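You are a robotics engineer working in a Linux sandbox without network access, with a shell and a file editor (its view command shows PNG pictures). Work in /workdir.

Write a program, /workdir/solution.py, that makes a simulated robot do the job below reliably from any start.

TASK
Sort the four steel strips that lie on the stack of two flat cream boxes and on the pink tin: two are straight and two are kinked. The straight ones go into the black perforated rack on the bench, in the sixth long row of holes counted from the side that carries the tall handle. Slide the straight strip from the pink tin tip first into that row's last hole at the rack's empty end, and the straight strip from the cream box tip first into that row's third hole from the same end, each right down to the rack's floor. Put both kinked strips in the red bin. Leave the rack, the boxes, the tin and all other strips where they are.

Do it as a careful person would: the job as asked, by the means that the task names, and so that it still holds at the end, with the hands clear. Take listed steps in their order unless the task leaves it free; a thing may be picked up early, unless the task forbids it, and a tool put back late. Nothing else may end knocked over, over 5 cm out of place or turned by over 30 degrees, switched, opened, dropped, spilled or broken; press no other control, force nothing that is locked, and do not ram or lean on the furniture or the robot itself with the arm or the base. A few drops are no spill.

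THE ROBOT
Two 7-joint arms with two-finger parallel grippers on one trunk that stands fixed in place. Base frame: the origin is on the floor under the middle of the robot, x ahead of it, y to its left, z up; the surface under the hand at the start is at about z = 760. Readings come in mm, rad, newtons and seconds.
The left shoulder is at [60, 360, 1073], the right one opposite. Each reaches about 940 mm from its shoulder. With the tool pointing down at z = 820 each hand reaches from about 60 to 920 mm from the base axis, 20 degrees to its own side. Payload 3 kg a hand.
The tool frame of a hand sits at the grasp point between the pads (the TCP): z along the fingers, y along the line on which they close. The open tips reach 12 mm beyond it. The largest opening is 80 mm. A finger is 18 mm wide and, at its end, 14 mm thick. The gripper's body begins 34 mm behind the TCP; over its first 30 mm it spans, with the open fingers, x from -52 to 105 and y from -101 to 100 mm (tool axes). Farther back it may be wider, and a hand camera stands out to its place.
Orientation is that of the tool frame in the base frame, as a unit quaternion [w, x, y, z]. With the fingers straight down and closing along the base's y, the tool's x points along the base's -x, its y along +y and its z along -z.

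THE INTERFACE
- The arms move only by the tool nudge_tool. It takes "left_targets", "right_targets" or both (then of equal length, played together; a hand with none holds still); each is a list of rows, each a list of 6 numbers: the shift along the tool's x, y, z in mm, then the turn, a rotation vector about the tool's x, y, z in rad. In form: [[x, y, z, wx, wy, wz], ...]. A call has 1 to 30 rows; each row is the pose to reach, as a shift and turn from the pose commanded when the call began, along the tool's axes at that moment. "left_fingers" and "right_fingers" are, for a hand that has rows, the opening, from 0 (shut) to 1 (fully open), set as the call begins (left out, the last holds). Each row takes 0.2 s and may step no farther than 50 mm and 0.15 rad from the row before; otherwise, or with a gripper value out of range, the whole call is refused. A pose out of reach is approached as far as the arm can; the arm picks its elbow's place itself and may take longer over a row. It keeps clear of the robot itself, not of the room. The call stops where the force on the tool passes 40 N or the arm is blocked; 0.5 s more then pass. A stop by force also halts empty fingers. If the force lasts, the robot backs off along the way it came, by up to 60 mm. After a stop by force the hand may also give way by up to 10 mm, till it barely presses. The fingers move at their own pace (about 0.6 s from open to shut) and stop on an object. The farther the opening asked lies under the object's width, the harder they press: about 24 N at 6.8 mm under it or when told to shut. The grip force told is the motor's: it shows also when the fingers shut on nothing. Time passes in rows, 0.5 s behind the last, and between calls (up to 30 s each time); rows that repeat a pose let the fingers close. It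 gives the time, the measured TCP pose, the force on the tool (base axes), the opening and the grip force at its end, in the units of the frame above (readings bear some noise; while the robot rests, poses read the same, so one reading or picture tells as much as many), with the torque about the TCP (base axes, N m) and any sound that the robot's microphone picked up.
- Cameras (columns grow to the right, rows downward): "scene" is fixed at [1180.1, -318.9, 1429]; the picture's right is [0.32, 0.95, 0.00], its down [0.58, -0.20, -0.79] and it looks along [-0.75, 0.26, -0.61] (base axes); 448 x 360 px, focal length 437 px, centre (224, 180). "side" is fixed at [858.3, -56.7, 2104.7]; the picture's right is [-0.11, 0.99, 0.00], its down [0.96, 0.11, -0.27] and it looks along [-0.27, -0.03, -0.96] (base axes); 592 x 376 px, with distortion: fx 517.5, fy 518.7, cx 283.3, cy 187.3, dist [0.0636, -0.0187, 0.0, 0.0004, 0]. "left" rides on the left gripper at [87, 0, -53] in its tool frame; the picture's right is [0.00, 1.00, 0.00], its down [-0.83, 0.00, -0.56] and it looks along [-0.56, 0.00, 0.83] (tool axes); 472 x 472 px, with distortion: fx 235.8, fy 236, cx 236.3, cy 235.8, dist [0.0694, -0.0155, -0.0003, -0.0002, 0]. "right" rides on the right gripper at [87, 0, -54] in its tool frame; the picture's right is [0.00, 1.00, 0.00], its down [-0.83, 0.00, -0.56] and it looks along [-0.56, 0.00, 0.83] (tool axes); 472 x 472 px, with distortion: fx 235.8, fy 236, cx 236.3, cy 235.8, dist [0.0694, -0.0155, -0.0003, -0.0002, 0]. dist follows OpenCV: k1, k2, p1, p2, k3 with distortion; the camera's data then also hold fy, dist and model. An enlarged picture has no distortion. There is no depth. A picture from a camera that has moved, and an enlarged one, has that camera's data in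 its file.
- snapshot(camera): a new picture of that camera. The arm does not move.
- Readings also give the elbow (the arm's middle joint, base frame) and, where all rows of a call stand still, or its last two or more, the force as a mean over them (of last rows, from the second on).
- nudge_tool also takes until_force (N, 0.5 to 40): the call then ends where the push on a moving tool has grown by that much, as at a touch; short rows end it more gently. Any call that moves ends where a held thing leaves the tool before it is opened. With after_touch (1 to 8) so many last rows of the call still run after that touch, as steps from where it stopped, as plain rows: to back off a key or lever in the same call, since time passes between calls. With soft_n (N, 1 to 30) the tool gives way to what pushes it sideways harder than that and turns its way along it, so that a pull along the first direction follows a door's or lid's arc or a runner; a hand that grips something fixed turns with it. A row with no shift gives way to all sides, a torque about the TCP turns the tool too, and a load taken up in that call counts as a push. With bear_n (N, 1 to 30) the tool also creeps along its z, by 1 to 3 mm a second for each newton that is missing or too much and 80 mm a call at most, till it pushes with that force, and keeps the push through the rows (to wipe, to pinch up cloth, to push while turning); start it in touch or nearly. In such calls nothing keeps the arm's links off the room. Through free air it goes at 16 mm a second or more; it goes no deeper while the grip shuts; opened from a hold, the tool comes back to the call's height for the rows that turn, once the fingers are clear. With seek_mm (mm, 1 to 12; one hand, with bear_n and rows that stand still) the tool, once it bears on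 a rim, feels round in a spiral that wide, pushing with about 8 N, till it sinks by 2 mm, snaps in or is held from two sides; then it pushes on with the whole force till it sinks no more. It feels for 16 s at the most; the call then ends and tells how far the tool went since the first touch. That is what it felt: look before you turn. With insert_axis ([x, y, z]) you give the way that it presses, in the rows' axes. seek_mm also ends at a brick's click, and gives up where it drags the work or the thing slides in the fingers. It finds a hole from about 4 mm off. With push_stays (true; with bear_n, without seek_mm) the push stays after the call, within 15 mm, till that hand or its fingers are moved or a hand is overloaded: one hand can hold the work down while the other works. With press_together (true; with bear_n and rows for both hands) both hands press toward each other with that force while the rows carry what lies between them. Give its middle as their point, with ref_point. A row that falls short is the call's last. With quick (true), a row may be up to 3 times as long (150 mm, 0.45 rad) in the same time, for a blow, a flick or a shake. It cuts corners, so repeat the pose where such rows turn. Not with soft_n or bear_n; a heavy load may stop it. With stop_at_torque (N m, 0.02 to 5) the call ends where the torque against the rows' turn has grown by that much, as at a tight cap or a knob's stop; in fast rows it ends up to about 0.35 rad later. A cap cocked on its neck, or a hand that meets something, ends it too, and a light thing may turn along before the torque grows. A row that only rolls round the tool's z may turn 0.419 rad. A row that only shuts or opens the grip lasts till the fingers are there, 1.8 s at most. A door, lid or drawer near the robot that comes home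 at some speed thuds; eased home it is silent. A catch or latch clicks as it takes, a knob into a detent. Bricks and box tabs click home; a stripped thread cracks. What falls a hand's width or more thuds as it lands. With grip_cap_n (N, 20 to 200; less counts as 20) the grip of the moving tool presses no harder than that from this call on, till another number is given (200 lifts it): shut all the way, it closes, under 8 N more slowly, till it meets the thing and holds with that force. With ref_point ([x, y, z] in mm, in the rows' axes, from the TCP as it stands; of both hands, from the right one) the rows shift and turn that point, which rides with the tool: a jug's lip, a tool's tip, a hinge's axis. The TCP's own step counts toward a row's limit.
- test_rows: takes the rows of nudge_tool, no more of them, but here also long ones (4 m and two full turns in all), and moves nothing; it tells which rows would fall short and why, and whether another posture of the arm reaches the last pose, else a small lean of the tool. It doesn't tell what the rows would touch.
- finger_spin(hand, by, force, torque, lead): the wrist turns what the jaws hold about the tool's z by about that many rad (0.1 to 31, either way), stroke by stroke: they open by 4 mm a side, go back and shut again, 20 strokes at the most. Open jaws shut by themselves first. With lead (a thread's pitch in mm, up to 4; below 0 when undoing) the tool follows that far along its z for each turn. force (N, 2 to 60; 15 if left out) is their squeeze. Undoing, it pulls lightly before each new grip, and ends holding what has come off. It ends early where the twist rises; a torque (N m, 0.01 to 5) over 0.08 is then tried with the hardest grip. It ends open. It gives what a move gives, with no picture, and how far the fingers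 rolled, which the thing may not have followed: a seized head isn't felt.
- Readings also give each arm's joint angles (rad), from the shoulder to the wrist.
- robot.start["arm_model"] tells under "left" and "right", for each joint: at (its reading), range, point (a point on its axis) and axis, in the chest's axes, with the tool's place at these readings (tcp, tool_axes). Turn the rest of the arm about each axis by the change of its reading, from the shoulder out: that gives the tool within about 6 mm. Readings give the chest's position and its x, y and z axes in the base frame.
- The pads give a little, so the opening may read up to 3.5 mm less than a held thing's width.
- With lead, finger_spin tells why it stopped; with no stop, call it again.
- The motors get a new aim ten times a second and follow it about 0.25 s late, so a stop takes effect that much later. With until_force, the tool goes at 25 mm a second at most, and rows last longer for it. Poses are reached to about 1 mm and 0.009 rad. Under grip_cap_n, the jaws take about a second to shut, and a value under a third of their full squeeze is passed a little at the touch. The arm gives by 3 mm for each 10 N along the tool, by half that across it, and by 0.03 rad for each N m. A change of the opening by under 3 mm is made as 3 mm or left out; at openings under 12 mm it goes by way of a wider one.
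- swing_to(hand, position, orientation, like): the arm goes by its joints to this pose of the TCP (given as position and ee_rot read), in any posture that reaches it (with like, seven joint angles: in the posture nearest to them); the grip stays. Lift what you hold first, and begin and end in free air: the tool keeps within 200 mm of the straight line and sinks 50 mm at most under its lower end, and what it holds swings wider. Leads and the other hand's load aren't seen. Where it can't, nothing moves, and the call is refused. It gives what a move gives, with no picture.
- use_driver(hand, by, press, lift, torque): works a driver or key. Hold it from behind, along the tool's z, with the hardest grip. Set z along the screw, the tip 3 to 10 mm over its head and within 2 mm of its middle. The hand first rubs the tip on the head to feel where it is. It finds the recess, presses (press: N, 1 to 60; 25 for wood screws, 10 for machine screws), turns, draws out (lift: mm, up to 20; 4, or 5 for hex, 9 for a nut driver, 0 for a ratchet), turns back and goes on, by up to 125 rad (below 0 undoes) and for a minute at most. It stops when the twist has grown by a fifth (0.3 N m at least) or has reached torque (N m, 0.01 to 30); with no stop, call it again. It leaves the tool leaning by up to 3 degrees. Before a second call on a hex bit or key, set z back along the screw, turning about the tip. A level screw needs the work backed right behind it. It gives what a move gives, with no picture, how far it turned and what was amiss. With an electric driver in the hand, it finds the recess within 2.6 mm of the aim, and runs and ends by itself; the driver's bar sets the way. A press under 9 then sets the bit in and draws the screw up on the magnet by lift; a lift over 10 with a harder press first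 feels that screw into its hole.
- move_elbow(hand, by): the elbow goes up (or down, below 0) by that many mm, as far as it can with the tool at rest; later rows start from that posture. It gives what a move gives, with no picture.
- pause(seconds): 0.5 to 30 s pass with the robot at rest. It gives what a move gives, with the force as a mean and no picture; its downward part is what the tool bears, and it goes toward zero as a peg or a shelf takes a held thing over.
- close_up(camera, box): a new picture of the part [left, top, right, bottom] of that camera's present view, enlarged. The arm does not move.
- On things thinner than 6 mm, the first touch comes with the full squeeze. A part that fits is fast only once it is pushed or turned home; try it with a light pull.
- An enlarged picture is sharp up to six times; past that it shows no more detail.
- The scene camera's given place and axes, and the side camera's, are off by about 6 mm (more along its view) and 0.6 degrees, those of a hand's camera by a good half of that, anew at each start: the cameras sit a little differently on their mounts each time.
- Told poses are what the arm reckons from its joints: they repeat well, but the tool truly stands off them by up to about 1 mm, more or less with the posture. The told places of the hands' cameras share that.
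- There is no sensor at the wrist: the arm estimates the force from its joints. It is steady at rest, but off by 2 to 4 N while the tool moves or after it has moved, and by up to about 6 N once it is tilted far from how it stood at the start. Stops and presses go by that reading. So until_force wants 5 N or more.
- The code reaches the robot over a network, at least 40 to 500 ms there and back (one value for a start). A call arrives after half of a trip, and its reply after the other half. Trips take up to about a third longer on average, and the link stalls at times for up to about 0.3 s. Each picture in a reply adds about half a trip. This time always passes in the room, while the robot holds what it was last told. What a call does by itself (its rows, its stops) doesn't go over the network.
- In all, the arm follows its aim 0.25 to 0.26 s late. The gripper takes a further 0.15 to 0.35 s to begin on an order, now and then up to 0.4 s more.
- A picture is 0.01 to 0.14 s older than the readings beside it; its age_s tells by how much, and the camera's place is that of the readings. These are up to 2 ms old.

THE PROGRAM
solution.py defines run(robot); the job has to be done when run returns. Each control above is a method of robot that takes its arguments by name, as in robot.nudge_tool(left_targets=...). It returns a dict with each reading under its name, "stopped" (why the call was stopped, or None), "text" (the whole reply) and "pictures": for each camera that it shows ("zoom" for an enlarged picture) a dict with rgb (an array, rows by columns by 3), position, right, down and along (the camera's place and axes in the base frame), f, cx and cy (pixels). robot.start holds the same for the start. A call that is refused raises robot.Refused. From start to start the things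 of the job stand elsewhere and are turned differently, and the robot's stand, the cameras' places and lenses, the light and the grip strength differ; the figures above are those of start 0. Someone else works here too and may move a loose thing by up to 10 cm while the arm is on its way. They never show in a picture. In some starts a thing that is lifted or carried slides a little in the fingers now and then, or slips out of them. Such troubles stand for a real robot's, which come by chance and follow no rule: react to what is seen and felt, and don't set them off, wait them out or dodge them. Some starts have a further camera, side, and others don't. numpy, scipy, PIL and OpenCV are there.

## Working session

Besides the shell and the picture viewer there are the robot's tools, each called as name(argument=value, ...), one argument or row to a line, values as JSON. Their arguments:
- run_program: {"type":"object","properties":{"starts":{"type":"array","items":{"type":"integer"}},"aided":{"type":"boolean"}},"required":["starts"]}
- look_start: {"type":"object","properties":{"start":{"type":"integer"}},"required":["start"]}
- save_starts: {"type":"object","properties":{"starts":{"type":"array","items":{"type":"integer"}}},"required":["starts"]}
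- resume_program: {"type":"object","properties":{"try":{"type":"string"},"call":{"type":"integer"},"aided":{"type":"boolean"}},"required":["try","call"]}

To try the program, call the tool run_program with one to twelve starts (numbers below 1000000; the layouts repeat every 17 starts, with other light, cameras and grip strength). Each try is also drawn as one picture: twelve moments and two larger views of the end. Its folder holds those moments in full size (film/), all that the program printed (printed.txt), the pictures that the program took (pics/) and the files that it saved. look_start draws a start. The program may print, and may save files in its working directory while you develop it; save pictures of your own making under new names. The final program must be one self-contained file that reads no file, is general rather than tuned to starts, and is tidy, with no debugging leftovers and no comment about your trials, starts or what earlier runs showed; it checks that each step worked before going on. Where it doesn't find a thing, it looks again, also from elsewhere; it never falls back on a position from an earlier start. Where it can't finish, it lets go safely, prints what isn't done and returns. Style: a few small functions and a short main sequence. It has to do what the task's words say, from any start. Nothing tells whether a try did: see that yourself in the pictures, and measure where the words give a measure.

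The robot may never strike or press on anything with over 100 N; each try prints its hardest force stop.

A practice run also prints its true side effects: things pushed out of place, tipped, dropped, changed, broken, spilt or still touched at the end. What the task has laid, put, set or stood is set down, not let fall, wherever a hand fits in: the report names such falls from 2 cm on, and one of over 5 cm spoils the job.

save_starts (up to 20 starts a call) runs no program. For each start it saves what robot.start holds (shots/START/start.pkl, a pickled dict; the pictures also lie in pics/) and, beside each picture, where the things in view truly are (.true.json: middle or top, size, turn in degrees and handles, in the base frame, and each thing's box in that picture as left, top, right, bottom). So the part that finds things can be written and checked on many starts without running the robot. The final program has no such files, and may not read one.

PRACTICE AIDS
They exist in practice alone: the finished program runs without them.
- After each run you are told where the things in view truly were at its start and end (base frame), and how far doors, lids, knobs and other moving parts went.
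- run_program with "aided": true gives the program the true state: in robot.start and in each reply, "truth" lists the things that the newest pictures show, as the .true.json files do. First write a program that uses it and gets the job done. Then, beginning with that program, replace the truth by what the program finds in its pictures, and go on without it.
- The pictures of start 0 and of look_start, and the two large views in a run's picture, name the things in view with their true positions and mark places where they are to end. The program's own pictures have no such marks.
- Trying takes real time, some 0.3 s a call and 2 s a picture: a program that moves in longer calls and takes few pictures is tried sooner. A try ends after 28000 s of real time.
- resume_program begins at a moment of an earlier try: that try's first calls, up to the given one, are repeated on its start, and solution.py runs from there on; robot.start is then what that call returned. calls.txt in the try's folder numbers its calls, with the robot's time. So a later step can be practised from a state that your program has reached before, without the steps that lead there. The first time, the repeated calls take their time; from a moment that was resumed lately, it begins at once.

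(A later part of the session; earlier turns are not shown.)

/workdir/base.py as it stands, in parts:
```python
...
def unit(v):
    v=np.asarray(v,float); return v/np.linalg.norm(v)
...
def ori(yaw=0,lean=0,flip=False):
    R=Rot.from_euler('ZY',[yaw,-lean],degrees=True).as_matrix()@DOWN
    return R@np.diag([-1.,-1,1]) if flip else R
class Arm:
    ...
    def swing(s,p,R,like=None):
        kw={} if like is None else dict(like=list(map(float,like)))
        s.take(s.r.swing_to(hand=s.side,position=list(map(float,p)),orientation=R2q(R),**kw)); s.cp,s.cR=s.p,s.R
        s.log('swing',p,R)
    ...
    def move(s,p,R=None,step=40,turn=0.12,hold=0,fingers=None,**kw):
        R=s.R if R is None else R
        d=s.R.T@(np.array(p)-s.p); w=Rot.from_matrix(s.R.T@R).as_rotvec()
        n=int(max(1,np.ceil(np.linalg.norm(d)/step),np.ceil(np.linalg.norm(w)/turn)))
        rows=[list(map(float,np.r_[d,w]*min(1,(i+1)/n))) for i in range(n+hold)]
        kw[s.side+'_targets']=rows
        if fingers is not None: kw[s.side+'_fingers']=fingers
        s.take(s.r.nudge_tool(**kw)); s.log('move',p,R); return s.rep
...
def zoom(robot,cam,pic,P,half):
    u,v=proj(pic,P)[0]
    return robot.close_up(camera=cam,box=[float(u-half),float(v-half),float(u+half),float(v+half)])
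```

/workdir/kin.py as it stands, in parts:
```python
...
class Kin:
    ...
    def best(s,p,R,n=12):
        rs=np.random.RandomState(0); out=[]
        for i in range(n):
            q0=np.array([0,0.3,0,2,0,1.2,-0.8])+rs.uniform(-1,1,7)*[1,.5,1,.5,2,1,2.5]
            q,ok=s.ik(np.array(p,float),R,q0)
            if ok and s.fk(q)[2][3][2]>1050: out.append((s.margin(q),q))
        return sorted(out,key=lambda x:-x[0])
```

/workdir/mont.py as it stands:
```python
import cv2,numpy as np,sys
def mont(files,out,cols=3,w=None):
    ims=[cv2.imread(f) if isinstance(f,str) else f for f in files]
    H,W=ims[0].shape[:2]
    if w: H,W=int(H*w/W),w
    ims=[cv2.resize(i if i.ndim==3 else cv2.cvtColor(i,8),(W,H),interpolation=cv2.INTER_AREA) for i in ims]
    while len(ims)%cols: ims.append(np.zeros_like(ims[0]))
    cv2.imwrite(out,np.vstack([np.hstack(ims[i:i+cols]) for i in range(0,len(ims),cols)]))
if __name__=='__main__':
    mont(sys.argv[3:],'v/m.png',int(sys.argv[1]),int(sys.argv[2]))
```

```bash
cd /workdir; cat >> base.py <<'E'
def ray(c,uv):
    uv=np.atleast_2d(uv).astype(float)
    K=np.array([[c['f'],0,c['cx']],[0,c.get('fy',c['f']),c['cy']],[0,0,1]])
    n=cv2.undistortPoints(uv[:,None],K,np.array(c.get('dist',np.zeros(5))))[:,0]
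    return n[:,:1]*c['right']+n[:,1:]*c['down']+c['along']
def onz(c,uv,z):
    d=ray(c,uv); return c['position']+d*((z-c['position'][2])/d[:,2:])
def load(f):
    import json
    c=json.load(open(f+'.json')); c={k:(np.array(v) if isinstance(v,list) else v) for k,v in c.items()}
    c['rgb']=cv2.imread(f+'.png')[:,:,::-1].copy(); return c
E
cat > t2.py <<'E'
from base import *; from kin import *
np.set_printoptions(precision=2,suppress=True,linewidth=200)
c=load('runs/002_start0/pics/011_zoom')
pts=np.array([[1632,568],[1611,603],[1630,634],[1610,663],[1630,690],[1611,715],[1629,737],[1612,758],[1629,778],[1613,797],[1629,814],[1614,831],[1830,562]])-[1416,472]
for z in (825,830,835,840): print(z,onz(c,pts,z)[[0,5,6,7,11,12],:2].round(1).tolist())
st=pickle.load(open('shots/0/start.pkl','rb'))
K=Kin(st,'right')
for p in [(817,47,930),(767,-79,885)]:
  for a in (40,55):
    for yaw in (0,30,60,90):
        o=K.best(p,ori(yaw,90-a))
        print(p,a,yaw,len(o),*( [round(o[0][0],2),o[0][1],K.fk(o[0][1])[2][[3,5]].round().ravel()] if o else []))
E
python3 t2.py
```

```text
825 [[738.9, -24.0], [800.2, -29.2], [811.9, -21.0], [823.9, -28.0], [873.1, -25.3], [736.9, 42.5]]
830 [[737.3, -24.5], [796.6, -29.5], [807.9, -21.6], [819.5, -28.4], [867.1, -25.8], [735.4, 39.7]]
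835 [[735.8, -25.0], [793.0, -29.9], [803.9, -22.3], [815.1, -28.7], [861.0, -26.3], [734.0, 36.9]]
840 [[734.3, -25.5], [789.4, -30.2], [799.9, -22.9], [810.7, -29.1], [855.0, -26.8], [732.5, 34.2]]
(817, 47, 930) 40 0 6 0.76 [ 0.73  0.96 -0.35  1.25 -0.71  0.28  1.26] [ 306. -179. 1189.  641.  -37. 1042.]
(817, 47, 930) 40 30 9 0.72 [ 0.81  1.01 -0.36  1.23  1.18  0.14 -0.88] [ 294. -157. 1176.  615.    9. 1020.]
(817, 47, 930) 40 60 11 0.78 [ 0.38  0.95  0.16  1.2   0.96  0.42 -1.41] [ 338. -236. 1191.  658.  -55. 1053.]
(817, 47, 930) 40 90 9 0.53 [ 0.37  1.2  -0.03  0.7   0.97  1.1  -1.61] [ 363. -245. 1111.  729. -109. 1066.]
(817, 47, 930) 55 0 8 0.76 [ 0.53  0.97 -0.02  1.11 -0.52  0.58  0.89] [ 326. -206. 1183.  653.  -21. 1068.]
(817, 47, 930) 55 30 11 0.79 [ 0.49  0.94 -0.    1.22  0.05  0.37 -0.07] [ 327. -216. 1194.  649.  -43. 1049.]
(817, 47, 930) 55 60 12 0.75 [ 0.43  0.98  0.05  1.08  0.51  0.62 -0.95] [ 339. -228. 1180.  675.  -56. 1070.]
(817, 47, 930) 55 90 0
(767, -79, 885) 40 0 8 0.57 [ 1.16  1.07 -0.77  1.61  1.46 -0.01 -0.53] [ 236. -103. 1172.  559.  -35.  960.]
(767, -79, 885) 40 30 9 0.76 [ 0.72  0.79 -0.32  1.57  2.03  0.19 -1.88] [ 287. -195. 1240.  603.  -77. 1039.]
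(767, -79, 885) 40 60 10 1.0 [ 0.34  0.73  0.01  1.62  1.47  0.52 -1.96] [ 316. -270. 1254.  628. -157. 1044.]
(767, -79, 885) 40 90 10 0.88 [ 0.27  0.85 -0.07  1.39  1.13  1.03 -2.02] [ 342. -286. 1219.  688. -213. 1047.]
(767, -79, 885) 55 0 8 0.78 [ 1.09  0.95 -0.76  1.67  0.86  0.26 -0.06] [ 245. -128. 1209.  576.  -74. 1004.]
(767, -79, 885) 55 30 9 0.84 [ 0.75  0.77 -0.37  1.66  1.11  0.26 -0.98] [ 282. -193. 1245.  593.  -95. 1027.]
(767, -79, 885) 55 60 11 1.0 [ 0.24  0.73  0.15  1.62  0.76  0.43 -1.37] [ 321. -284. 1254.  626. -151. 1044.]
(767, -79, 885) 55 90 11 0.9 [ 0.38  0.83 -0.15  1.37  0.89  0.96 -1.82] [ 332. -263. 1225.  682. -180. 1067.]
```

```bash
cd /workdir; cat base.py kin.py > solution.py; cat >> solution.py <<'E'
def lookat(cam,target,roll=0):
    a=unit(np.subtract(target,cam)); r=unit(np.cross([0,0,1],a)); d=np.cross(a,r)
    C=np.c_[r,d,a]@Rot.from_euler('z',roll,degrees=True).as_matrix()
    M=np.c_[[0,1,0],unit([-.83,0,-.56]),unit([-.56,0,.83])]
    R=C@M.T
    return np.array(cam)-R@[86.5,0,-53.7],R
def show(rep):
    for t in rep.get('truth',{}).get('things',[]) if isinstance(rep.get('truth'),dict) else rep.get('truth',[]):
        if 'strip' in t['name'] and t['centre'][2]>765 and t['centre'][1]<330: print('   ',{k:v for k,v in t.items() if k not in('box',)})
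def run(robot):
    L,R=Arm(robot,'left'),Arm(robot,'right')
    K=Kin(robot.start,'right')
    a=55
    p,Q=lookat([480,330,950],[470,-10,920],180)
    print(p)
    p,Q=lookat([480,330,1000],[470,-10,920],0)
    L.swing(p,Q)
    G=ori(0,a,True); g=np.array([519,-10,877.])-G[:,2]*5
    R.swing(g+[-30,0,100],G,K.best(g,G)[0][1])
    R.move(g-G[:,2]*30,G,fingers=.3)
    R.move(g,G,step=10)
    pic=robot.snapshot(camera='left')['pictures']['left']
    zoom(robot,'left',pic,g+[-60,0,50],110)
    zoom(robot,'left',pic,g,40)
    robot.close_up(camera='right',box=[96,110,376,390])
    R.move(g,G,fingers=0,hold=5)
    show(robot.close_up(camera='right',box=[96,110,376,390]))
    R.move(g+[0,0,100],G,step=20)
    show(robot.close_up(camera='right',box=[96,110,376,390]))
    I=ori(45,90-a)
    tip=G.T@(np.array([619,-10,877])-g)
    h=np.array([817,-29,840])-I@tip
    R.swing(h+[0,0,50],I,K.best(h,I)[0][1])
    R.move(h,I,step=20)
    show(robot.close_up(camera='right',box=[96,110,376,390]))
    pic=robot.snapshot(camera='right')['pictures']['right']
    zoom(robot,'right',pic,[817,-29,840],50)
    p,Q=lookat([620,170,1030],[817,-29,850],0)
    L.swing(p,Q)
    pic=robot.snapshot(camera='left')['pictures']['left']
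    show(zoom(robot,'left',pic,[817,-29,865],50))
E
```

```text
(no output)
```

run_program(
  starts=[0],
  aided=true,
)

```text
start 0: the program ran to its end; ended at 27 s after 20 calls; force stops 0; side effects: stray is still touched; picture: runs/003_start0/film.png
truly, at the start (base frame, mm): steel strip middle [567.0, -10.0, 877.0], turned 0.0 degrees; rack hole 48 in row 6 top [817.0, -29.0, 790.0], turned -88.0 degrees; steel strip middle [484.0, 245.0, 857.0], turned 0.0 degrees; rack hole 46 in row 6 top [816.0, -3.0, 790.0], turned -88.0 degrees; kinked reject strip middle [484.0, 95.0, 857.0], turned 0.0 degrees; red reject bin middle [633.0, -279.0, 822.0], turned 174.0 degrees; kinked reject strip middle [484.0, 165.0, 857.0], turned 0.0 degrees; flat packing box middle [560.0, 230.0, 832.0], turned -90.0 degrees; lid middle [570.0, 0.0, 867.0], turned -90.0 degrees; flat packing box middle [560.0, 230.0, 784.0], turned -90.0 degrees; perforated coating rack middle [796.0, 284.0, 1189.0], turned -88.0 degrees; tea tin middle [570.0, 0.0, 816.0], turned -90.0 degrees; steel strip middle [786.0, -204.0, 761.0], turned 57.0 degrees; steel strip middle [809.0, -201.0, 761.0], turned 64.0 degrees; steel strip middle [795.0, -166.0, 761.0], turned 49.0 degrees; steel strip middle [800.0, -138.0, 761.0], turned 36.0 degrees
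truly, at the end (base frame, mm): steel strip middle [817.0, -29.0, 891.0], turned -18.0 degrees; rack hole 48 in row 6 top [817.0, -29.0, 790.0], turned -88.0 degrees; steel strip middle [484.0, 245.0, 857.0], turned 0.0 degrees; rack hole 46 in row 6 top [816.0, -3.0, 790.0], turned -88.0 degrees; kinked reject strip middle [484.0, 95.0, 857.0], turned 0.0 degrees; red reject bin middle [633.0, -279.0, 822.0], turned 174.0 degrees; kinked reject strip middle [484.0, 165.0, 857.0], turned 0.0 degrees; lid middle [570.0, 0.0, 867.0], turned -90.0 degrees; steel strip middle [800.0, -138.0, 761.0], turned 36.0 degrees; steel strip middle [924.0, 20.0, 765.0], turned -96.0 degrees; steel strip middle [890.0, -124.0, 761.0], turned 11.0 degrees; steel strip middle [928.0, 27.0, 767.0], turned -99.0 degrees; steel strip middle [933.0, 19.0, 766.0], turned -113.0 degrees; steel strip middle [932.0, 39.0, 764.0], turned -110.0 degrees; steel strip middle [948.0, -12.0, 761.0], turned -131.0 degrees; steel strip middle [795.0, -166.0, 761.0], turned 49.0 degrees
': 0, 'foot_top_z': [856.0, 858.0]}
    {'name': 'kinked reject strip', 'centre': [484.0, 95.0, 857.0], 'size': [105.0, 26.0, 3.0], 'yaw': 0.0, 'tilt': 0, 'foot_top_z': [856.0, 858.0]}
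    {'name': 'kinked reject strip', 'centre': [484.0, 165.0, 857.0], 'size': [105.0, 26.0, 3.0], 'yaw': 0.0, 'tilt': 0, 'foot_top_z': [856.0, 858.0]}
swing right t 20.2 err [0.4 0.4 0.1] [ 0.    -0.002 -0.003] None [0.38, 0.724, 0.026, 1.395, 0.445, 0.49, -0.731] [2.0, 1.8, -0.7] 3.4 []
move right t 21.6 err [-0.5 -0.4  0.5] [ 0.001 -0.004 -0.003] None [0.36, 0.791, 0.061, 1.408, 0.466, 0.407, -0.777] [5.1, 1.7, -1.5] 3.4 []
    {'name': 'steel strip', 'centre': [817.0, -29.0, 891.0], 'size': [104.0, 4.0, 2.0], 'yaw': -15.0, 'tilt': 90, 'foot_top_z': [839.0, 943.0]}
    {'name': 'steel strip', 'centre': [484.0, 245.0, 857.0], 'size': [104.0, 4.0, 2.0], 'yaw': 0.0, 'tilt': 0, 'foot_top_z': [856.0, 858.0]}
    {'name': 'kinked reject strip', 'centre': [484.0, 95.0, 857.0], 'size': [105.0, 26.0, 3.0], 'yaw': 0.0, 'tilt': 0, 'foot_top_z': [856.0, 858.0]}
    {'name': 'kinked reject strip', 'centre': [484.0, 165.0, 857.0], 'size': [105.0, 26.0, 3.0], 'yaw': 0.0, 'tilt': 0, 'foot_top_z': [856.0, 858.0]}
    {'name': 'steel strip', 'centre': [928.0, 27.0, 767.0], 'size': [104.0, 4.0, 2.0], 'yaw': -99.0, 'tilt': 24, 'foot_top_z': [763.0, 770.0]}
    {'name': 'steel strip', 'centre': [933.0, 19.0, 766.0], 'size': [104.0, 4.0, 2.0], 'yaw': -113.0, 'tilt': 10, 'foot_top_z': [763.0, 768.0]}
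swing left t 26.2 err [-0.3 -0.3 -0.7] [-0.001  0.003  0.004] None [0.859, 0.354, -0.517, 1.908, 0.574, 0.614, -0.815] [-1.9, 0.0, 1.0] 79.9 []
    {'name': 'steel strip', 'centre': [817.0, -29.0, 891.0], 'size': [104.0, 4.0, 2.0], 'yaw': -20.0, 'tilt': 90, 'foot_top_z': [839.0, 943.0]}
    {'name': 'steel strip', 'centre': [484.0, 245.0, 857.0], 'size': [104.0, 4.0, 2.0], 'yaw': 0.0, 'tilt': 0, 'foot_top_z': [856.0, 858.0]}
    {'name': 'kinked reject strip', 'centre': [484.0, 95.0, 857.0], 'size': [105.0, 26.0, 3.0], 'yaw': 0.0, 'tilt': 0, 'foot_top_z': [856.0, 858.0]}
    {'name': 'kinked reject strip', 'centre': [484.0, 165.0, 857.0], 'size': [105.0, 26.0, 3.0], 'yaw': 0.0, 'tilt': 0, 'foot_top_z': [856.0, 858.0]}
    {'name': 'steel strip', 'centre': [928.0, 27.0, 767.0], 'size': [104.0, 4.0, 2.0], 'yaw': -99.0, 'tilt': 24, 'foot_top_z': [763.0, 770.0]}
    {'name': 'steel strip', 'centre': [933.0, 19.0, 766.0], 'size': [104.0, 4.0, 2.0], 'yaw': -113.0, 'tilt': 10, 'foot_top_z': [763.0, 768.0]}
```

```bash
cd /workdir; grep -v "'name" runs/003_start0/printed.txt; python3 mont.py 4 400 $(ls runs/003_start0/pics/*.png | grep -v /000_)
```

```text
[477.38716816 241.16371748 900.32880093]
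swing left t 3.4 err [ 0.2 -0.2 -0.1] [-0.    -0.001 -0.002] None [1.475, -1.244, -1.414, 2.58, -0.651, 0.855, -0.974] [1.2, 2.2, 1.0] 79.9 []
swing right t 6.8 err [-0.2  0.4 -0.1] [ 0.001  0.    -0.006] None [0.848, 0.033, -0.072, 2.412, -1.709, 0.616, -0.894] [2.6, 1.6, -2.9] 79.9 []
move right t 8.6 err [ 0.1  0.  -0.1] [0.003 0.    0.006] None [0.925, 0.243, -0.15, 2.358, -1.908, 0.627, -0.609] [3.4, 2.3, -1.8] 23.9 []
move right t 9.9 err [-0.1 -0.1  0.3] [-0.001 -0.001  0.002] None [0.897, 0.325, -0.161, 2.285, -1.948, 0.6, -0.59] [1.6, 3.6, -2.7] 23.9 []
move right t 13.4 err [-0.2  0.   0.2] [ 0.    -0.001  0.   ] None [0.897, 0.325, -0.161, 2.286, -1.948, 0.6, -0.59] [1.7, 3.7, -2.7] 3.4 []
move right t 15.6 err [ 0.1 -0.2 -0.6] [-0.002  0.    -0.001] None [0.883, 0.091, -0.161, 2.34, -1.728, 0.572, -0.902] [3.6, 3.9, -2.6] 3.4 []
swing right t 20.2 err [0.4 0.4 0.1] [ 0.    -0.002 -0.003] None [0.38, 0.724, 0.026, 1.395, 0.445, 0.49, -0.731] [2.0, 1.8, -0.7] 3.4 []
move right t 21.6 err [-0.5 -0.4  0.5] [ 0.001 -0.004 -0.003] None [0.36, 0.791, 0.061, 1.408, 0.466, 0.407, -0.777] [5.1, 1.7, -1.5] 3.4 []
swing left t 26.2 err [-0.3 -0.3 -0.7] [-0.001  0.003  0.004] None [0.859, 0.354, -0.517, 1.908, 0.574, 0.614, -0.815] [-1.9, 0.0, 1.0] 79.9 []
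```

View /workdir/v/m.png

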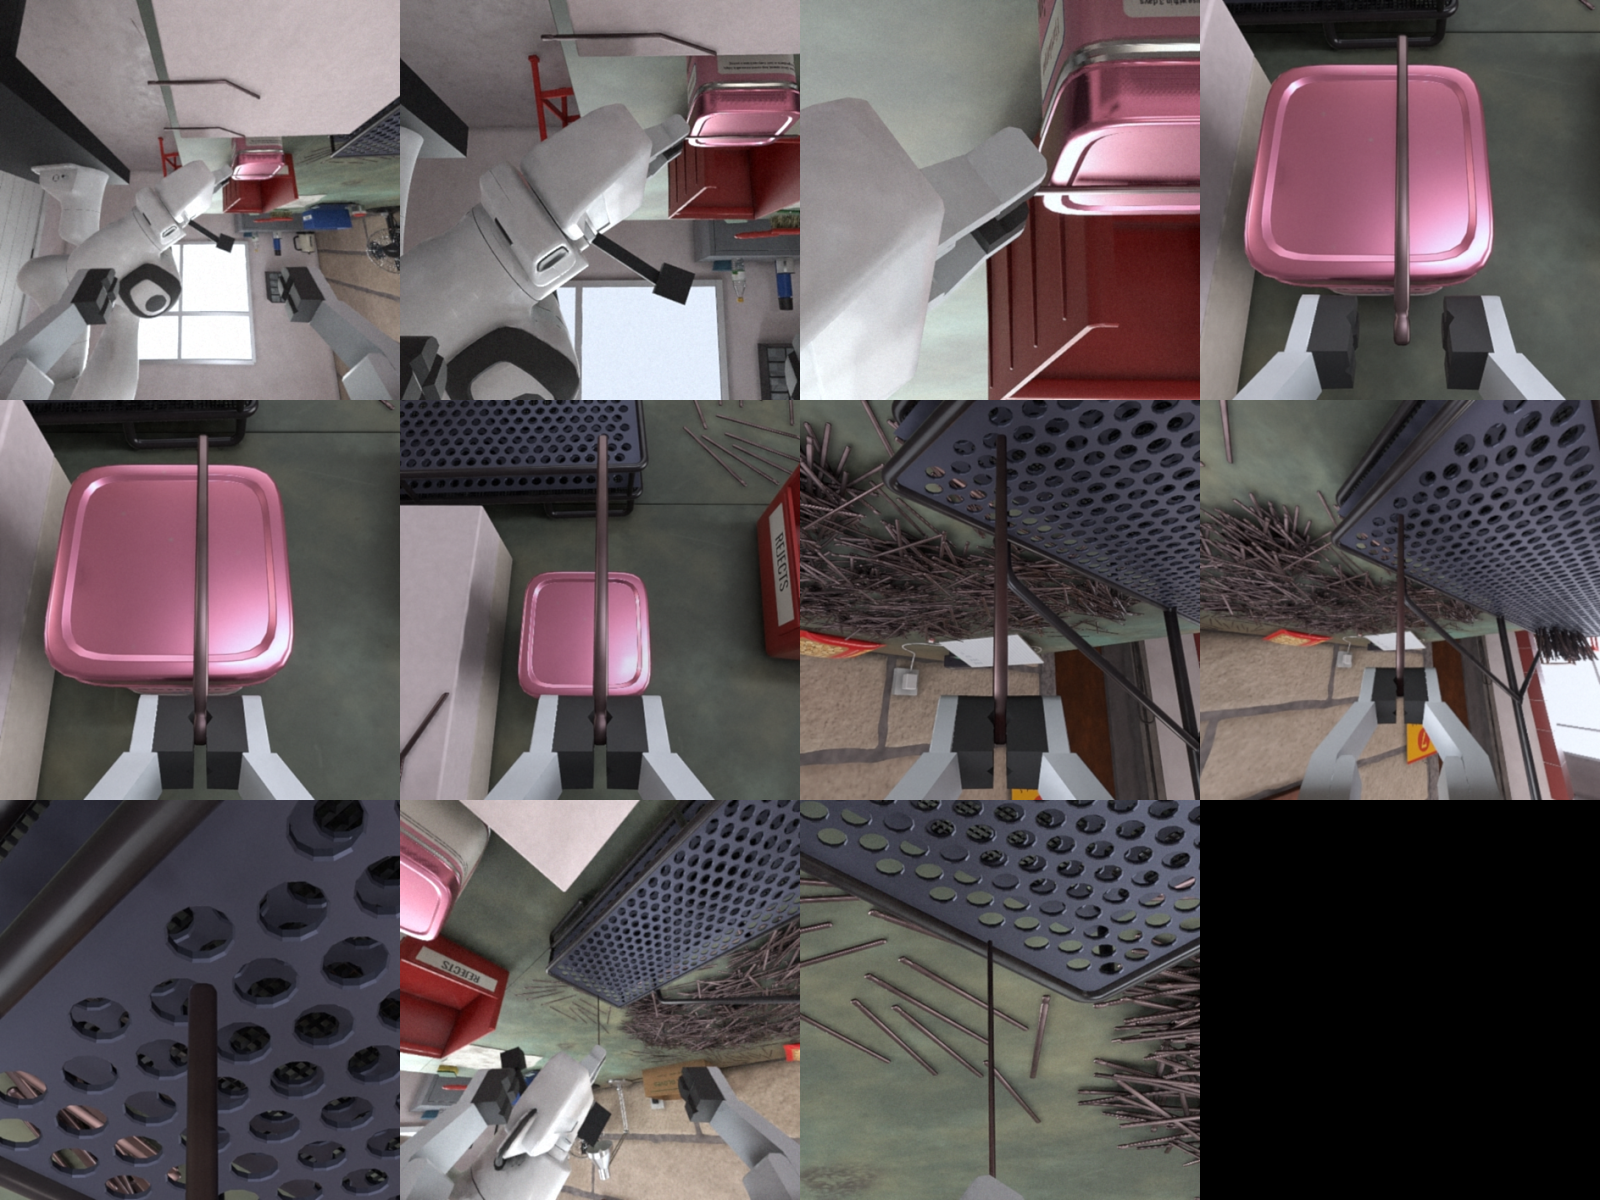

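```bash
cd /workdir; cat base.py > solution.py; cat >> solution.py <<'E'
np.set_printoptions(precision=1,suppress=True,linewidth=200)
def things(rep):
    t=rep.get('truth',[]); return t.get('things',[]) if isinstance(t,dict) else t
def run(robot):
    L,R=Arm(robot,'left'),Arm(robot,'right')
    def swing(p,Q):
        b=np.arctan2(p[1]+360,p[0]-60)
        R.swing(p,Q,[b,.4,0,2,0,1,-.8])
    def see(): return things(robot.snapshot(camera='right'))
    def near(T,name,p):
        c=[t for t in T if t['name']==name]
        return min(c,key=lambda t:np.linalg.norm(np.array(t['centre'])-p)) if c else None
    def held(name,tag):
        T=see(); t=near(T,name,R.p)
        b=near(T,'red reject bin',R.p)
        print('HELD',tag,*((R.R.T@(t['centre']-R.p),t['centre'],t['yaw'],t['tilt'],t['foot_top_z']) if t else ()),R.rep['right_grip_width'],R.rep['right_gripper_force'],b and (b['centre'],b['yaw']))
    T0=things(robot.start)
    L.move([400,560,1200])
    box=np.array(near(T0,'flat packing box',[500,200,900])['centre'])
    holes={n:np.array([t for t in T0 if t['name'].startswith(f'rack hole {n}')][0]['top']) for n in (46,48)}
    a=55
    for c,n in [(box+[7,-240,45],48),(box+[-76,15,25],46)]:
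        G=ori(0,a,True)
        swing(c+[-80,0,100],G)
        t=near(see(),'steel strip',c); print('SEEN',c,t)
        c=np.array(t['centre']); G=ori(t['yaw'],a,True); d=Rot.from_euler('z',t['yaw'],degrees=True).apply([1,0,0])
        g=c-d*52
        R.move(g-G[:,2]*30,G,fingers=.3)
        t=near(see(),'steel strip',c); print('SEEN',t)
        R.move(g,G,step=10)
        R.move(g,G,fingers=0,hold=5)
        held('steel strip','shut')
        R.move(g+[0,0,120],G,step=20)
        held('steel strip','lift')
        I=ori(50,90-a)
        h=holes[n]+[0,0,50+104]
        swing(h+[0,0,60],I)
        held('steel strip','swing')
        R.move(h,I,step=20); R.move(h,I)
        held('steel strip','hover')
        R.move(h-[0,0,46],I,step=5,until_force=6)
        held('steel strip','in')
        R.move(h-[0,0,56],I,step=1,until_force=6)
        held('steel strip','floor')
        R.move(R.p,fingers=.25,hold=3)
        R.move(R.p-I[:,2]*60)
        held('steel strip','left')
        R.move(R.p+[0,0,80])
    for c in [box+[-76,-135,25],box+[-76,-65,25]]:
        N='kinked reject strip'
        G=ori(0,-12)
        swing(c+[-45,0,100],G)
        t=near(see(),N,c); print('SEEN',c,t)
        c=np.array(t['centre']); G=ori(t['yaw'],-12); d=Rot.from_euler('z',t['yaw'],degrees=True).apply([1,0,0])
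        g=c-d*46+[0,0,2]+np.cross([0,0,1],d)*10
        R.move(g+[0,0,30],G,fingers=.4)
        print('SEEN',near(see(),N,c))
        R.move(g,G,step=10)
        R.move(g,G,fingers=0,hold=5)
        held(N,'shut')
        R.move(g+[0,0,160],G,step=20)
        held(N,'lift')
        b=near(T0,'red reject bin',c)
        swing(np.array(b['centre'])+[0,0,250],ori(0,-28))
        held(N,'swing')
        b=near(see(),'red reject bin',c)
        yaw=(b['yaw']-45+90)%180-90+45
        B=ori(yaw,-28); d=Rot.from_euler('z',yaw,degrees=True).apply([1,0,0])
        p=np.array(b['centre'])-d*38; p[2]=806
        swing(p+[0,0,160],B)
        held(N,'above')
        R.move(p+[0,0,30],B,step=15)
        R.move(p,B,step=4,until_force=7)
        held(N,'down')
        R.move(R.p,fingers=.25,hold=3)
        R.move(p+[0,0,180],B,step=20)
        held(N,'left')
E
```

```text
(no output)
```

run_program(
  starts=[0],
  aided=true,
)

```text
start 0: the program crashed; ended at 15 s after 11 calls; force stops 0; side effects: stray is still touched; picture: runs/004_start0/film.png
truly, at the start (base frame, mm): steel strip middle [567.0, -10.0, 877.0], turned 0.0 degrees; rack hole 48 in row 6 top [817.0, -29.0, 790.0], turned -88.0 degrees; steel strip middle [484.0, 245.0, 857.0], turned 0.0 degrees; rack hole 46 in row 6 top [816.0, -3.0, 790.0], turned -88.0 degrees; kinked reject strip middle [484.0, 95.0, 857.0], turned 0.0 degrees; red reject bin middle [633.0, -279.0, 822.0], turned 174.0 degrees; kinked reject strip middle [484.0, 165.0, 857.0], turned 0.0 degrees; flat packing box middle [560.0, 230.0, 832.0], turned -90.0 degrees; lid middle [570.0, 0.0, 867.0], turned -90.0 degrees; flat packing box middle [560.0, 230.0, 784.0], turned -90.0 degrees; perforated coating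 rack middle [796.0, 284.0, 1189.0], turned -88.0 degrees; tea tin middle [570.0, 0.0, 816.0], turned -90.0 degrees; steel strip middle [786.0, -204.0, 761.0], turned 57.0 degrees; steel strip middle [809.0, -201.0, 761.0], turned 64.0 degrees; steel strip middle [795.0, -166.0, 761.0], turned 49.0 degrees; steel strip middle [800.0, -138.0, 761.0], turned 36.0 degrees
truly, at the end (base frame, mm): steel strip middle [568.0, -11.0, 996.0], turned 0.0 degrees; rack hole 48 in row 6 top [817.0, -29.0, 790.0], turned -88.0 degrees; steel strip middle [484.0, 245.0, 857.0], turned 0.0 degrees; rack hole 46 in row 6 top [816.0, -3.0, 790.0], turned -88.0 degrees; kinked reject strip middle [484.0, 95.0, 857.0], turned 0.0 degrees; red reject bin middle [633.0, -279.0, 822.0], turned 174.0 degrees; kinked reject strip middle [484.0, 165.0, 857.0], turned 0.0 degrees; lid middle [570.0, 0.0, 867.0], turned -90.0 degrees; tea tin middle [570.0, 0.0, 816.0], turned -90.0 degrees; flat packing box middle [560.0, 230.0, 832.0], turned -90.0 degrees; flat packing box middle [560.0, 230.0, 784.0], turned -90.0 degrees; steel strip middle [800.0, -138.0, 761.0], turned 36.0 degrees; steel strip middle [795.0, -166.0, 761.0], turned 49.0 degrees; steel strip middle [786.0, -204.0, 761.0], turned 57.0 degrees; steel strip middle [809.0, -201.0, 761.0], turned 64.0 degrees; perforated coating rack middle [796.0, 284.0, 1189.0], turned -88.0 degrees
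move left t 2.7 err [-0.1  0.4 -1.2] [0. 0. 0.] None [-0.075, -0.562, -0.356, 2.251, -0.187, 1.428, -0.353] [0.8, -1.2, 1.4] 79.9 []
swing right t 6.2 err [ 0.1 -0.3 -0.2] [ 0.  0. -0.] None [-0.885, -0.834, 1.59, 2.545, -0.572, -0.115, -1.534] [2.2, 3.7, -1.3] 79.9 []
SEEN [567. -10. 877.] {'name': 'steel strip', 'centre': [567.0, -10.0, 877.0], 'size': [104.0, 4.0, 2.0], 'yaw': 0.0, 'tilt': 0, 'foot_top_z': [876.0, 878.0]}
move right t 8.4 err [ 0.1 -0.5  0.3] [-0. -0.  0.] None [-1.042, -1.037, 1.801, 2.508, -0.503, -0.253, -1.401] [3.3, 3.6, -2.6] 23.9 []
SEEN {'name': 'steel strip', 'centre': [567.0, -10.0, 877.0], 'size': [104.0, 4.0, 2.0], 'yaw': 0.0, 'tilt': 0, 'foot_top_z': [876.0, 878.0]}
move right t 10.3 err [-0.1  0.1 -0.3] [-0.  0.  0.] None [-1.138, -1.112, 1.854, 2.44, -0.482, -0.298, -1.379] [2.7, 2.4, -2.3] 23.9 []
move right t 12.3 err [-0.4  0.3  0.6] [ 0.  0. -0.] None [-1.14, -1.107, 1.85, 2.442, -0.492, -0.3, -1.388] [3.0, 2.0, -2.7] 3.4 []
HELD shut [30.1 -0.4 44.1] [568.0, -9.0, 877.0] 0.0 1 [876.0, 878.0] 3.4 23.7 ([633.0, -279.0, 822.0], 174.0)
move right t 14.6 err [-0.1 -0.6 -0.2] [-0.  0.  0.] None [-0.955, -0.766, 1.581, 2.473, -0.649, -0.08, -1.539] [3.0, 2.0, -3.1] 3.4 []
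HELD lift [30.6  0.1 43.4] [568.0, -11.0, 997.0] -1.0 2 [995.0, 998.0] 3.4 24.3 ([633.0, -279.0, 822.0], 174.0)
Traceback (most recent call last):
  File "solution.py", line 88, in run
    swing(h+[0,0,60],I)
    ~~~~~^^^^^^^^^^^^^^
  File "solution.py", line 59, in swing
    R.swing(p,Q,[b,.4,0,2,0,1,-.8])
    ~~~~~~~^^^^^^^^^^^^^^^^^^^^^^^^
  File "solution.py", line 19, in swing
    s.take(s.r.swing_to(hand=s.side,position=list(map(float,p)),orientation=R2q(R),**kw)); s.cp,s.cR=s.p,s.R
           ~~~~~~~~~~~~^^^^^^^^^^^^^^^^^^^^^^^^^^^^^^^^^^^^^^^^^^^^^^^^^^^^^^^^^^^^^^^^^
Refused: it found no way there; nothing moved
```

```bash
cd /workdir; cat > post.py <<'E'
from scipy.optimize import least_squares
def posture(start,side,p,R):
    m={k:np.array(v) for k,v in start['arm_model'][side].items()}
    p=np.array(p)-start['chest position']
    def miss(q):
        t,Q=m['tcp'],m['tool_axes'].T
        for turn,o in zip(Rot.from_rotvec(m['axis']*(q-m['at'])[:,None]).as_matrix()[::-1],m['point'][::-1]):
            t,Q=turn@(t-o)+o,turn@Q
        return np.r_[t-p,200*(Q-R).ravel(),3*q[2],2*((q-mid)/half)**3]
    mid=m['range'].mean(1); half=np.ptp(m['range'],axis=1)/2
    out=p-m['point'][0]; b=np.arctan2(out[1],out[0])*m['axis'][0,2]
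    fits=[least_squares(miss,[b,.4,0,2,w,.8,-.8],bounds=m['range'].T,max_nfev=40) for w in (-1.8,0,1.8)]
    f=min(fits,key=lambda f:f.cost)
    return f.x,f.cost
E
cat > t3.py <<'E'
from base import *
exec(open('post.py').read())
import time
np.set_printoptions(precision=2,suppress=True,linewidth=200)
st=pickle.load(open('shots/0/start.pkl','rb'))
for p,Q in [((440,-60,977),ori(0,55,True)),((465,-60,877),ori(0,55,True)),((382,295,857),ori(0,55,True)),((817,47,1000),ori(50,35)),((817,47,890),ori(50,35)),((767,-79,890),ori(50,35)),((817,47,1000),ori(30,35)),((767,-79,890),ori(30,35)),((440,215,860),ori(0,-12))]+[((x,y,z),ori(w,-28)) for x,y in [(647,-472),(466,-331)] for z in (800,960) for w in (-45,0,45,90,135)]:
    t=time.time(); print(p,*posture(st,'right',p,Q),round(time.time()-t,2))
E
python3 t3.py
python3 - <<'E'
s=open('solution.py').read()
s=s.replace("R.swing(p,Q,[b,.4,0,2,0,1,-.8])","R.swing(p,Q,posture(robot.start,'right',p,Q)[0])")
open('solution.py','w').write(s+open('post.py').read())
E
```

```text
(440, -60, 977) [ 0.76 -0.14  0.    2.62 -1.77  0.62 -0.82] 0.38106773601937866 0.02
(465, -60, 877) [ 0.75  0.18 -0.    2.51 -2.05  0.68 -0.49] 0.40907767824493085 0.04
(382, 295, 857) [ 1.27  0.8   0.    1.57 -1.29  0.95 -0.96] 0.0512064962303453 0.05
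(817, 47, 1000) [ 0.47  0.86 -0.    1.14  0.4   0.6  -0.67] 0.03639971500555281 0.05
(817, 47, 890) [ 0.49  1.02 -0.    1.13  0.51  0.46 -0.78] 0.10255009549549551 0.05
(767, -79, 890) [ 0.4   0.71 -0.01  1.65  0.9   0.35 -1.27] 0.04233169403026537 0.06
(817, 47, 1000) [ 0.49  0.84 -0.    1.21  0.04  0.48 -0.06] 0.03928000376915954 0.04
(767, -79, 890) [ 0.45  0.71 -0.02  1.73  0.61  0.12 -0.67] 0.13207730001903428 0.05
(440, 215, 860) [ 0.96  0.75 -0.01  1.5   0.21  1.03  0.83] 0.08116726991164586 0.03
(647, -472, 800) [-0.26  0.76 -0.    1.62  0.26  1.2   0.38] 0.02393448044726081 0.04
(647, -472, 800) [-0.17  0.8  -0.    1.55 -0.08  1.28 -0.12] 0.019737268630041653 0.04
(647, -472, 800) [-0.09  0.71 -0.    1.74 -0.43  1.06 -0.6 ] 0.009596373722596795 0.05
(647, -472, 800) [-0.11  0.59  0.    2.   -0.84  0.68 -0.98] 0.007929007414477352 0.05
(647, -472, 800) [-0.25  0.56  0.01  2.1  -1.37  0.25 -1.29] 0.08794573143425745 0.06
(647, -472, 960) [-0.26  0.52 -0.    1.59  0.24  1.47  0.44] 0.013950831756965675 0.03
(647, -472, 960) [-0.16  0.56 -0.    1.51 -0.08  1.55 -0.14] 0.0027237413270085192 0.04
(647, -472, 960) [-0.08  0.45 -0.    1.72 -0.38  1.32 -0.71] 0.000623239714541889 0.04
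(647, -472, 960) [-0.08  0.28  0.    2.03 -0.64  0.9  -1.23] 0.0023470492956791465 0.05
(647, -472, 960) [-0.19  0.18  0.    2.25 -0.76  0.39 -1.88] 0.050883320606272646 0.03
(466, -331, 800) [-0.02  0.33 -0.    2.43  0.46  0.81  0.37] 0.0883571133020623 0.04
(466, -331, 800) [ 0.06  0.37 -0.    2.34  0.04  0.92  0.03] 0.04373486491139264 0.04
(466, -331, 800) [ 0.16  0.34  0.    2.4  -0.38  0.84 -0.31] 0.06717018171327618 0.03
(466, -331, 800) [ 0.16  0.27  0.01  2.55 -0.92  0.62 -0.57] 0.18241473767262698 0.04
(466, -331, 800) [ 0.05  0.24  0.    2.61 -1.71  0.36 -0.65] 0.37824094086253174 0.04
(466, -331, 960) [-0.06 -0.05  0.    2.41  0.34  1.18  0.53] 0.08767698630587628 0.02
(466, -331, 960) [ 0.06  0.02 -0.    2.3   0.03  1.3   0.04] 0.03185637757602353 0.02
(466, -331, 960) [ 0.19 -0.03 -0.    2.38 -0.29  1.22 -0.44] 0.054909968763336876 0.02
(466, -331, 960) [ 0.24 -0.17 -0.    2.58 -0.6   0.95 -0.93] 0.21683240338681486 0.02
(466, -331, 960) [ 0.13 -0.31 -0.02  2.8  -0.88  0.51 -1.49] 0.6965295570999276 0.03
```

run_program(
  starts=[0],
  aided=true,
)

```text
start 0: the program ran to its end; ended at 116 s after 85 calls; force stops 0; side effects: none; picture: runs/005_start0/film.png
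truly, at the start (base frame, mm): steel strip middle [567.0, -10.0, 877.0], turned 0.0 degrees; rack hole 48 in row 6 top [817.0, -29.0, 790.0], turned -88.0 degrees; steel strip middle [484.0, 245.0, 857.0], turned 0.0 degrees; rack hole 46 in row 6 top [816.0, -3.0, 790.0], turned -88.0 degrees; kinked reject strip middle [484.0, 95.0, 857.0], turned 0.0 degrees; red reject bin middle [633.0, -279.0, 822.0], turned 174.0 degrees; kinked reject strip middle [484.0, 165.0, 857.0], turned 0.0 degrees; flat packing box middle [560.0, 230.0, 832.0], turned -90.0 degrees; lid middle [570.0, 0.0, 867.0], turned -90.0 degrees; flat packing box middle [560.0, 230.0, 784.0], turned -90.0 degrees; perforated coating rack middle [796.0, 284.0, 1189.0], turned -88.0 degrees; tea tin middle [570.0, 0.0, 816.0], turned -90.0 degrees; steel strip middle [786.0, -204.0, 761.0], turned 57.0 degrees; steel strip middle [809.0, -201.0, 761.0], turned 64.0 degrees; steel strip middle [795.0, -166.0, 761.0], turned 49.0 degrees; steel strip middle [800.0, -138.0, 761.0], turned 36.0 degrees
truly, at the end (base frame, mm): steel strip middle [823.0, -28.0, 841.0], turned -172.0 degrees; rack hole 48 in row 6 top [817.0, -29.0, 790.0], turned -88.0 degrees; steel strip middle [821.0, 2.0, 841.0], turned -131.0 degrees; rack hole 46 in row 6 top [816.0, -3.0, 790.0], turned -88.0 degrees; kinked reject strip middle [633.0, -286.0, 765.0], turned -41.0 degrees; red reject bin middle [633.0, -279.0, 822.0], turned 174.0 degrees; kinked reject strip middle [640.0, -279.0, 765.0], turned -42.0 degrees; lid middle [570.0, 0.0, 867.0], turned -90.0 degrees; steel strip middle [786.0, -204.0, 761.0], turned 57.0 degrees; steel strip middle [809.0, -201.0, 761.0], turned 64.0 degrees; steel strip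 middle [795.0, -166.0, 761.0], turned 49.0 degrees; tea tin middle [570.0, 0.0, 816.0], turned -90.0 degrees; steel strip middle [800.0, -138.0, 761.0], turned 36.0 degrees; steel strip middle [842.0, -196.0, 761.0], turned 70.0 degrees; steel strip middle [896.0, -244.0, 761.0], turned -8.0 degrees; steel strip middle [890.0, -124.0, 761.0], turned 11.0 degrees
 822.0], 174.0)
swing right t 91.8 err [-0.2  0.9  0. ] [0. 0. 0.] None [0.89, 0.49, 0.017, 1.658, 0.169, 1.134, 0.824] [1.9, -0.1, -1.4] 20.2 []
SEEN [484. 165. 857.] {'name': 'kinked reject strip', 'centre': [484.0, 165.0, 857.0], 'size': [105.0, 26.0, 3.0], 'yaw': 0.0, 'tilt': 0, 'foot_top_z': [856.0, 858.0]}
move right t 93.4 err [ 0.4 -0.4  0.2] [-0. -0. -0.] None [0.89, 0.597, 0.03, 1.674, 0.178, 1.0, 0.808] [0.5, -0.8, -0.4] 32.2 []
SEEN {'name': 'kinked reject strip', 'centre': [484.0, 165.0, 857.0], 'size': [105.0, 26.0, 3.0], 'yaw': 0.0, 'tilt': 0, 'foot_top_z': [856.0, 858.0]}
move right t 95.3 err [-0.6 -0.1 -0.4] [ 0.  0. -0.] None [0.892, 0.649, 0.031, 1.672, 0.176, 0.958, 0.806] [0.7, 0.2, 1.1] 32.2 []
move right t 97.3 err [ 0.7 -0.4  0.2] [-0. -0.  0.] None [0.892, 0.648, 0.031, 1.67, 0.178, 0.958, 0.812] [1.0, 0.1, -0.6] 3.2 []
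HELD shut [-44.8 -10.3  -7.2] [484.0, 164.0, 857.0] 0.0 2 [855.0, 860.0] 3.2 24.3 ([633.0, -279.0, 822.0], 174.0)
move right t 100.0 err [ 0.  -0.2  0.3] [-0.  0. -0.] None [0.874, 0.449, 0.042, 1.562, 0.161, 1.265, 0.855] [1.4, -2.0, -0.5] 3.2 []
HELD lift [-44.4  -9.9  -7.3] [483.0, 165.0, 1017.0] 0.0 3 [1014.0, 1019.0] 3.2 23.6 ([633.0, -279.0, 822.0], 174.0)
swing right t 102.6 err [-0.4 -0.5 -0.4] [-0.  0. -0.] None [0.112, 0.428, 0.007, 1.433, 0.056, 1.77, 0.115] [-0.1, -0.2, 1.1] 3.2 []
HELD swing [-46.  -10.6  -8.2] [677.0, -290.0, 1057.0] 0.0 16 [1041.0, 1073.0] 3.2 24.3 ([633.0, -279.0, 822.0], 174.0)
swing right t 104.9 err [-0.2  0.   0. ] [-0. -0.  0.] None [0.117, 0.377, 0.003, 1.789, 0.106, 1.45, 0.188] [2.6, -2.1, -0.9] 3.2 []
HELD above [-44.9 -10.4  -7.9] [637.0, -290.0, 952.0] -6.0 16 [936.0, 967.0] 3.2 23.9 ([633.0, -279.0, 822.0], 174.0)
move right t 107.9 err [-0.2 -0.1 -0.2] [ 0.  0. -0.] None [0.117, 0.581, 0.007, 1.836, 0.108, 1.206, 0.159] [0.5, -0.5, 0.4] 3.2 []
move right t 110.2 err [-0.  -0.3  0.2] [-0.  0.  0.] None [0.115, 0.637, 0.009, 1.829, 0.113, 1.155, 0.159] [-0.6, -2.2, 0.6] 3.2 []
HELD down [-45.2 -10.2  -6.9] [637.0, -290.0, 791.0] -6.0 16 [775.0, 807.0] 3.2 23.8 ([633.0, -279.0, 822.0], 174.0)
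move right t 112.6 err [ 0.1 -0.2  0.2] [ 0. -0.  0.] None [0.119, 0.637, 0.007, 1.827, 0.11, 1.159, 0.164] [0.4, -0.9, 0.3] 20.2 []
move right t 115.2 err [-0.2 -0.4 -0.2] [0. 0. 0.] None [0.113, 0.358, 0.007, 1.765, 0.099, 1.499, 0.199] [0.4, -1.9, -1.9] 20.2 []
HELD left [-138.5   -5.5  176.4] [633.0, -286.0, 765.0] -41.0 180 [764.0, 766.0] 20.2 0.1 ([633.0, -279.0, 822.0], 174.0)
```

```bash
cd /workdir; sed -e 's/None \[[^]]*\]//' -e 's/(\[633.*//' -e 's/ \[[-0. ]*\] / /' runs/005_start0/printed.txt | grep -v SEEN | head -58 | cut -c1-200
```

```text
move left t 2.7 err [ 0.   0.4 -1. ]  [0.1, -1.2, 1.4] 79.9 []
swing right t 6.0 err [-0.4 -0.1  0.2]  [3.8, 3.1, -2.5] 79.9 []
move right t 8.2 err [-0.1  0.3  0.1]  [3.9, 3.1, -0.8] 23.9 []
move right t 10.1 err [0.7 0.1 0.1]  [1.7, 2.7, -2.4] 23.9 []
move right t 12.1 err [ 0.4  0.2 -0.3]  [2.8, 1.4, -2.2] 3.4 []
HELD shut [31.1  0.2 42.4] [568.0, -10.0, 878.0] 0.0 1 [877.0, 879.0] 3.4 24.3 
move right t 14.6 err [-0.6 -0.8  0.3]  [3.5, 2.0, -2.8] 3.4 []
HELD lift [30.1  0.1 41.9] [566.0, -11.0, 998.0] 0.0 1 [997.0, 999.0] 3.4 23.7 
swing right t 19.1 err [0.2 0.  0. ]  [2.4, -0.1, -2.8] 3.4 []
HELD swing [30.1  0.2 42.4] [817.0, -29.0, 952.0] 68.0 90 [900.0, 1004.0] 3.4 24.3 
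move right t 21.1 err [-0.5  0.1  0. ]  [3.7, -0.5, -1.6] 3.4 []
move right t 22.0 err [ 0.4 -0.3  0.2]  [3.6, -0.5, -1.2] 3.4 []
HELD hover [29.8  0.1 42.8] [817.0, -29.0, 892.0] 142.0 90 [840.0, 944.0] 3.4 23.9 
move right t 25.1 err [-0.4 -0.3  0.4]  [3.8, 1.5, 0.0] 3.4 []
HELD in [29.7 -0.  43.2] [817.0, -29.0, 846.0] 36.0 90 [794.0, 898.0] 3.4 24.0 
move right t 28.4 err [ 0.3 -0.5  6.2] stopped in row 11 (right hand): the force on the tool changed by as much as was asked; the commanded pose now lies on the row's line, as far along as the tool go
HELD floor [30.4  0.  42.4] [817.0, -30.0, 842.0] 174.0 90 [790.0, 894.0] 3.4 24.2 
move right t 30.6 err [0. 0. 0.]  [2.5, 1.8, -0.4] 20.3 []
move right t 31.7 err [-1.   1.  -1.3]  [2.3, 0.4, -1.5] 20.3 []
HELD left [ 25.2  -1.3 105.7] [821.0, -25.0, 841.0] -132.0 81 [790.0, 893.0] 20.3 0.1 
move right t 33.3 err [ 0.7 -0.6  0.2]  [2.8, 1.5, -1.2] 20.3 []
swing right t 36.7 err [ 0.  -0.3  0.2]  [4.0, 2.4, -2.8] 20.3 []
move right t 38.4 err [ 0.2  0.7 -0.3]  [2.2, 1.9, -2.2] 24.4 []
move right t 40.2 err [-0.1 -0.7  0.1]  [1.2, 1.5, -3.3] 24.4 []
move right t 42.1 err [0.2 0.4 0.3]  [2.9, 1.9, -3.0] 3.4 []
HELD shut [29.5  0.4 42.6] [484.0, 245.0, 857.0] -1.0 2 [856.0, 859.0] 3.4 24.4 
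move right t 44.5 err [-0.3 -0.3 -1.1]  [4.1, 2.3, -2.9] 3.4 []
HELD lift [29.6 -0.5 41.9] [483.0, 245.0, 976.0] 0.0 2 [975.0, 978.0] 3.4 24.3 
swing right t 48.4 err [ 0.3 -0.6 -0.1]  [2.6, 1.4, -1.8] 3.4 []
HELD swing [28.9  0.8 41.9] [816.0, -3.0, 953.0] -130.0 89 [901.0, 1005.0] 3.4 24.4 
move right t 50.2 err [-0.3  1.  -0.1]  [2.9, 1.2, -1.4] 3.4 []
move right t 51.1 err [-0.7  0.   0.2]  [2.9, 1.2, -0.5] 3.4 []
HELD hover [28.5  0.1 42.5] [816.0, -2.0, 893.0] -157.0 90 [841.0, 945.0] 3.4 23.9 
move right t 54.2 err [ 0.5 -0.9  0. ]  [3.2, 1.0, -1.7] 3.4 []
HELD in [28.7  0.7 42.2] [816.0, -3.0, 847.0] -152.0 89 [795.0, 899.0] 3.4 24.4 
move right t 56.9 err [ 0.5 -0.5  5.4] stopped in row 8 (right hand): the force on the tool changed by as much as was asked; the commanded pose now lies on the row's line, as far along as the tool got
HELD floor [29.2  0.5 42.3] [816.0, -3.0, 842.0] -147.0 89 [790.0, 894.0] 3.4 24.3 
move right t 59.0 err [-0.3  0.5  0. ]  [3.0, 0.0, -1.2] 20.3 []
move right t 60.3 err [ 0.1 -0.4 -0.3]  [2.3, 1.2, -0.2] 20.3 []
HELD left [ 41.4 -20.4  94.6] [823.0, -28.0, 841.0] -172.0 79 [790.0, 892.0] 20.3 0.1 
move right t 61.9 err [-0.3 -0.3 -0.1]  [5.3, 1.0, -2.5] 20.3 []
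swing right t 65.1 err [-0.2  0.  -0.2]  [2.4, -2.7, -2.3] 20.3 []
move right t 67.1 err [-0.3 -0.5  0.1]  [0.6, -1.6, 0.8] 32.3 []
move right t 69.0 err [0.4 0.3 0.2]  [0.3, -0.8, -0.7] 32.3 []
move right t 71.0 err [0.3 0.3 0.2]  [0.5, -1.0, 0.1] 3.2 []
HELD shut [-45.1  -9.5  -7.4] [484.0, 96.0, 857.0] 0.0 4 [854.0, 860.0] 3.2 24.2 
move right t 73.9 err [-1.5 -1.   0.4]  [0.6, -1.8, -3.2] 3.2 []
HELD lift [-45.9 -10.2  -7.3] [483.0, 94.0, 1017.0] 0.0 5 [1013.0, 1020.0] 3.2 24.2 
swing right t 76.4 err [-0.5 -0.9 -0.1]  [0.6, -0.6, 0.2] 3.2 []
HELD swing [-45.4  -9.1  -7.2] [676.0, -289.0, 1057.0] 0.0 16 [1041.0, 1073.0] 3.2 24.0 
swing right t 78.7 err [-0.3  0.3  0.1]  [0.8, -2.0, -0.2] 3.1 []
HELD above [-45.4  -9.7  -7.1] [637.0, -289.0, 951.0] -6.0 16 [935.0, 967.0] 3.1 24.3 
move right t 81.7 err [0.7 0.2 0.1]  [0.1, -0.5, 1.1] 3.2 []
move right t 84.0 err [-0.2 -0.9 -0.2]  [-0.2, -1.4, 1.1] 3.2 []
HELD down [-45.1  -9.7  -7.3] [637.0, -290.0, 791.0] -6.0 16 [774.0, 807.0] 3.2 23.8 
move right t 86.5 err [0.  0.  0.1]  [-0.2, -1.3, 1.2] 20.2 []
move right t 89.2 err [-1.1 -0.3 -0.3]  [1.1, -0.6, -2.8] 20.2 []
HELD left [-138.9   -4.2  176.3] [634.0, -284.0, 765.0] -39.0 180 [764.0, 766.0] 20.2 0.1 
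```

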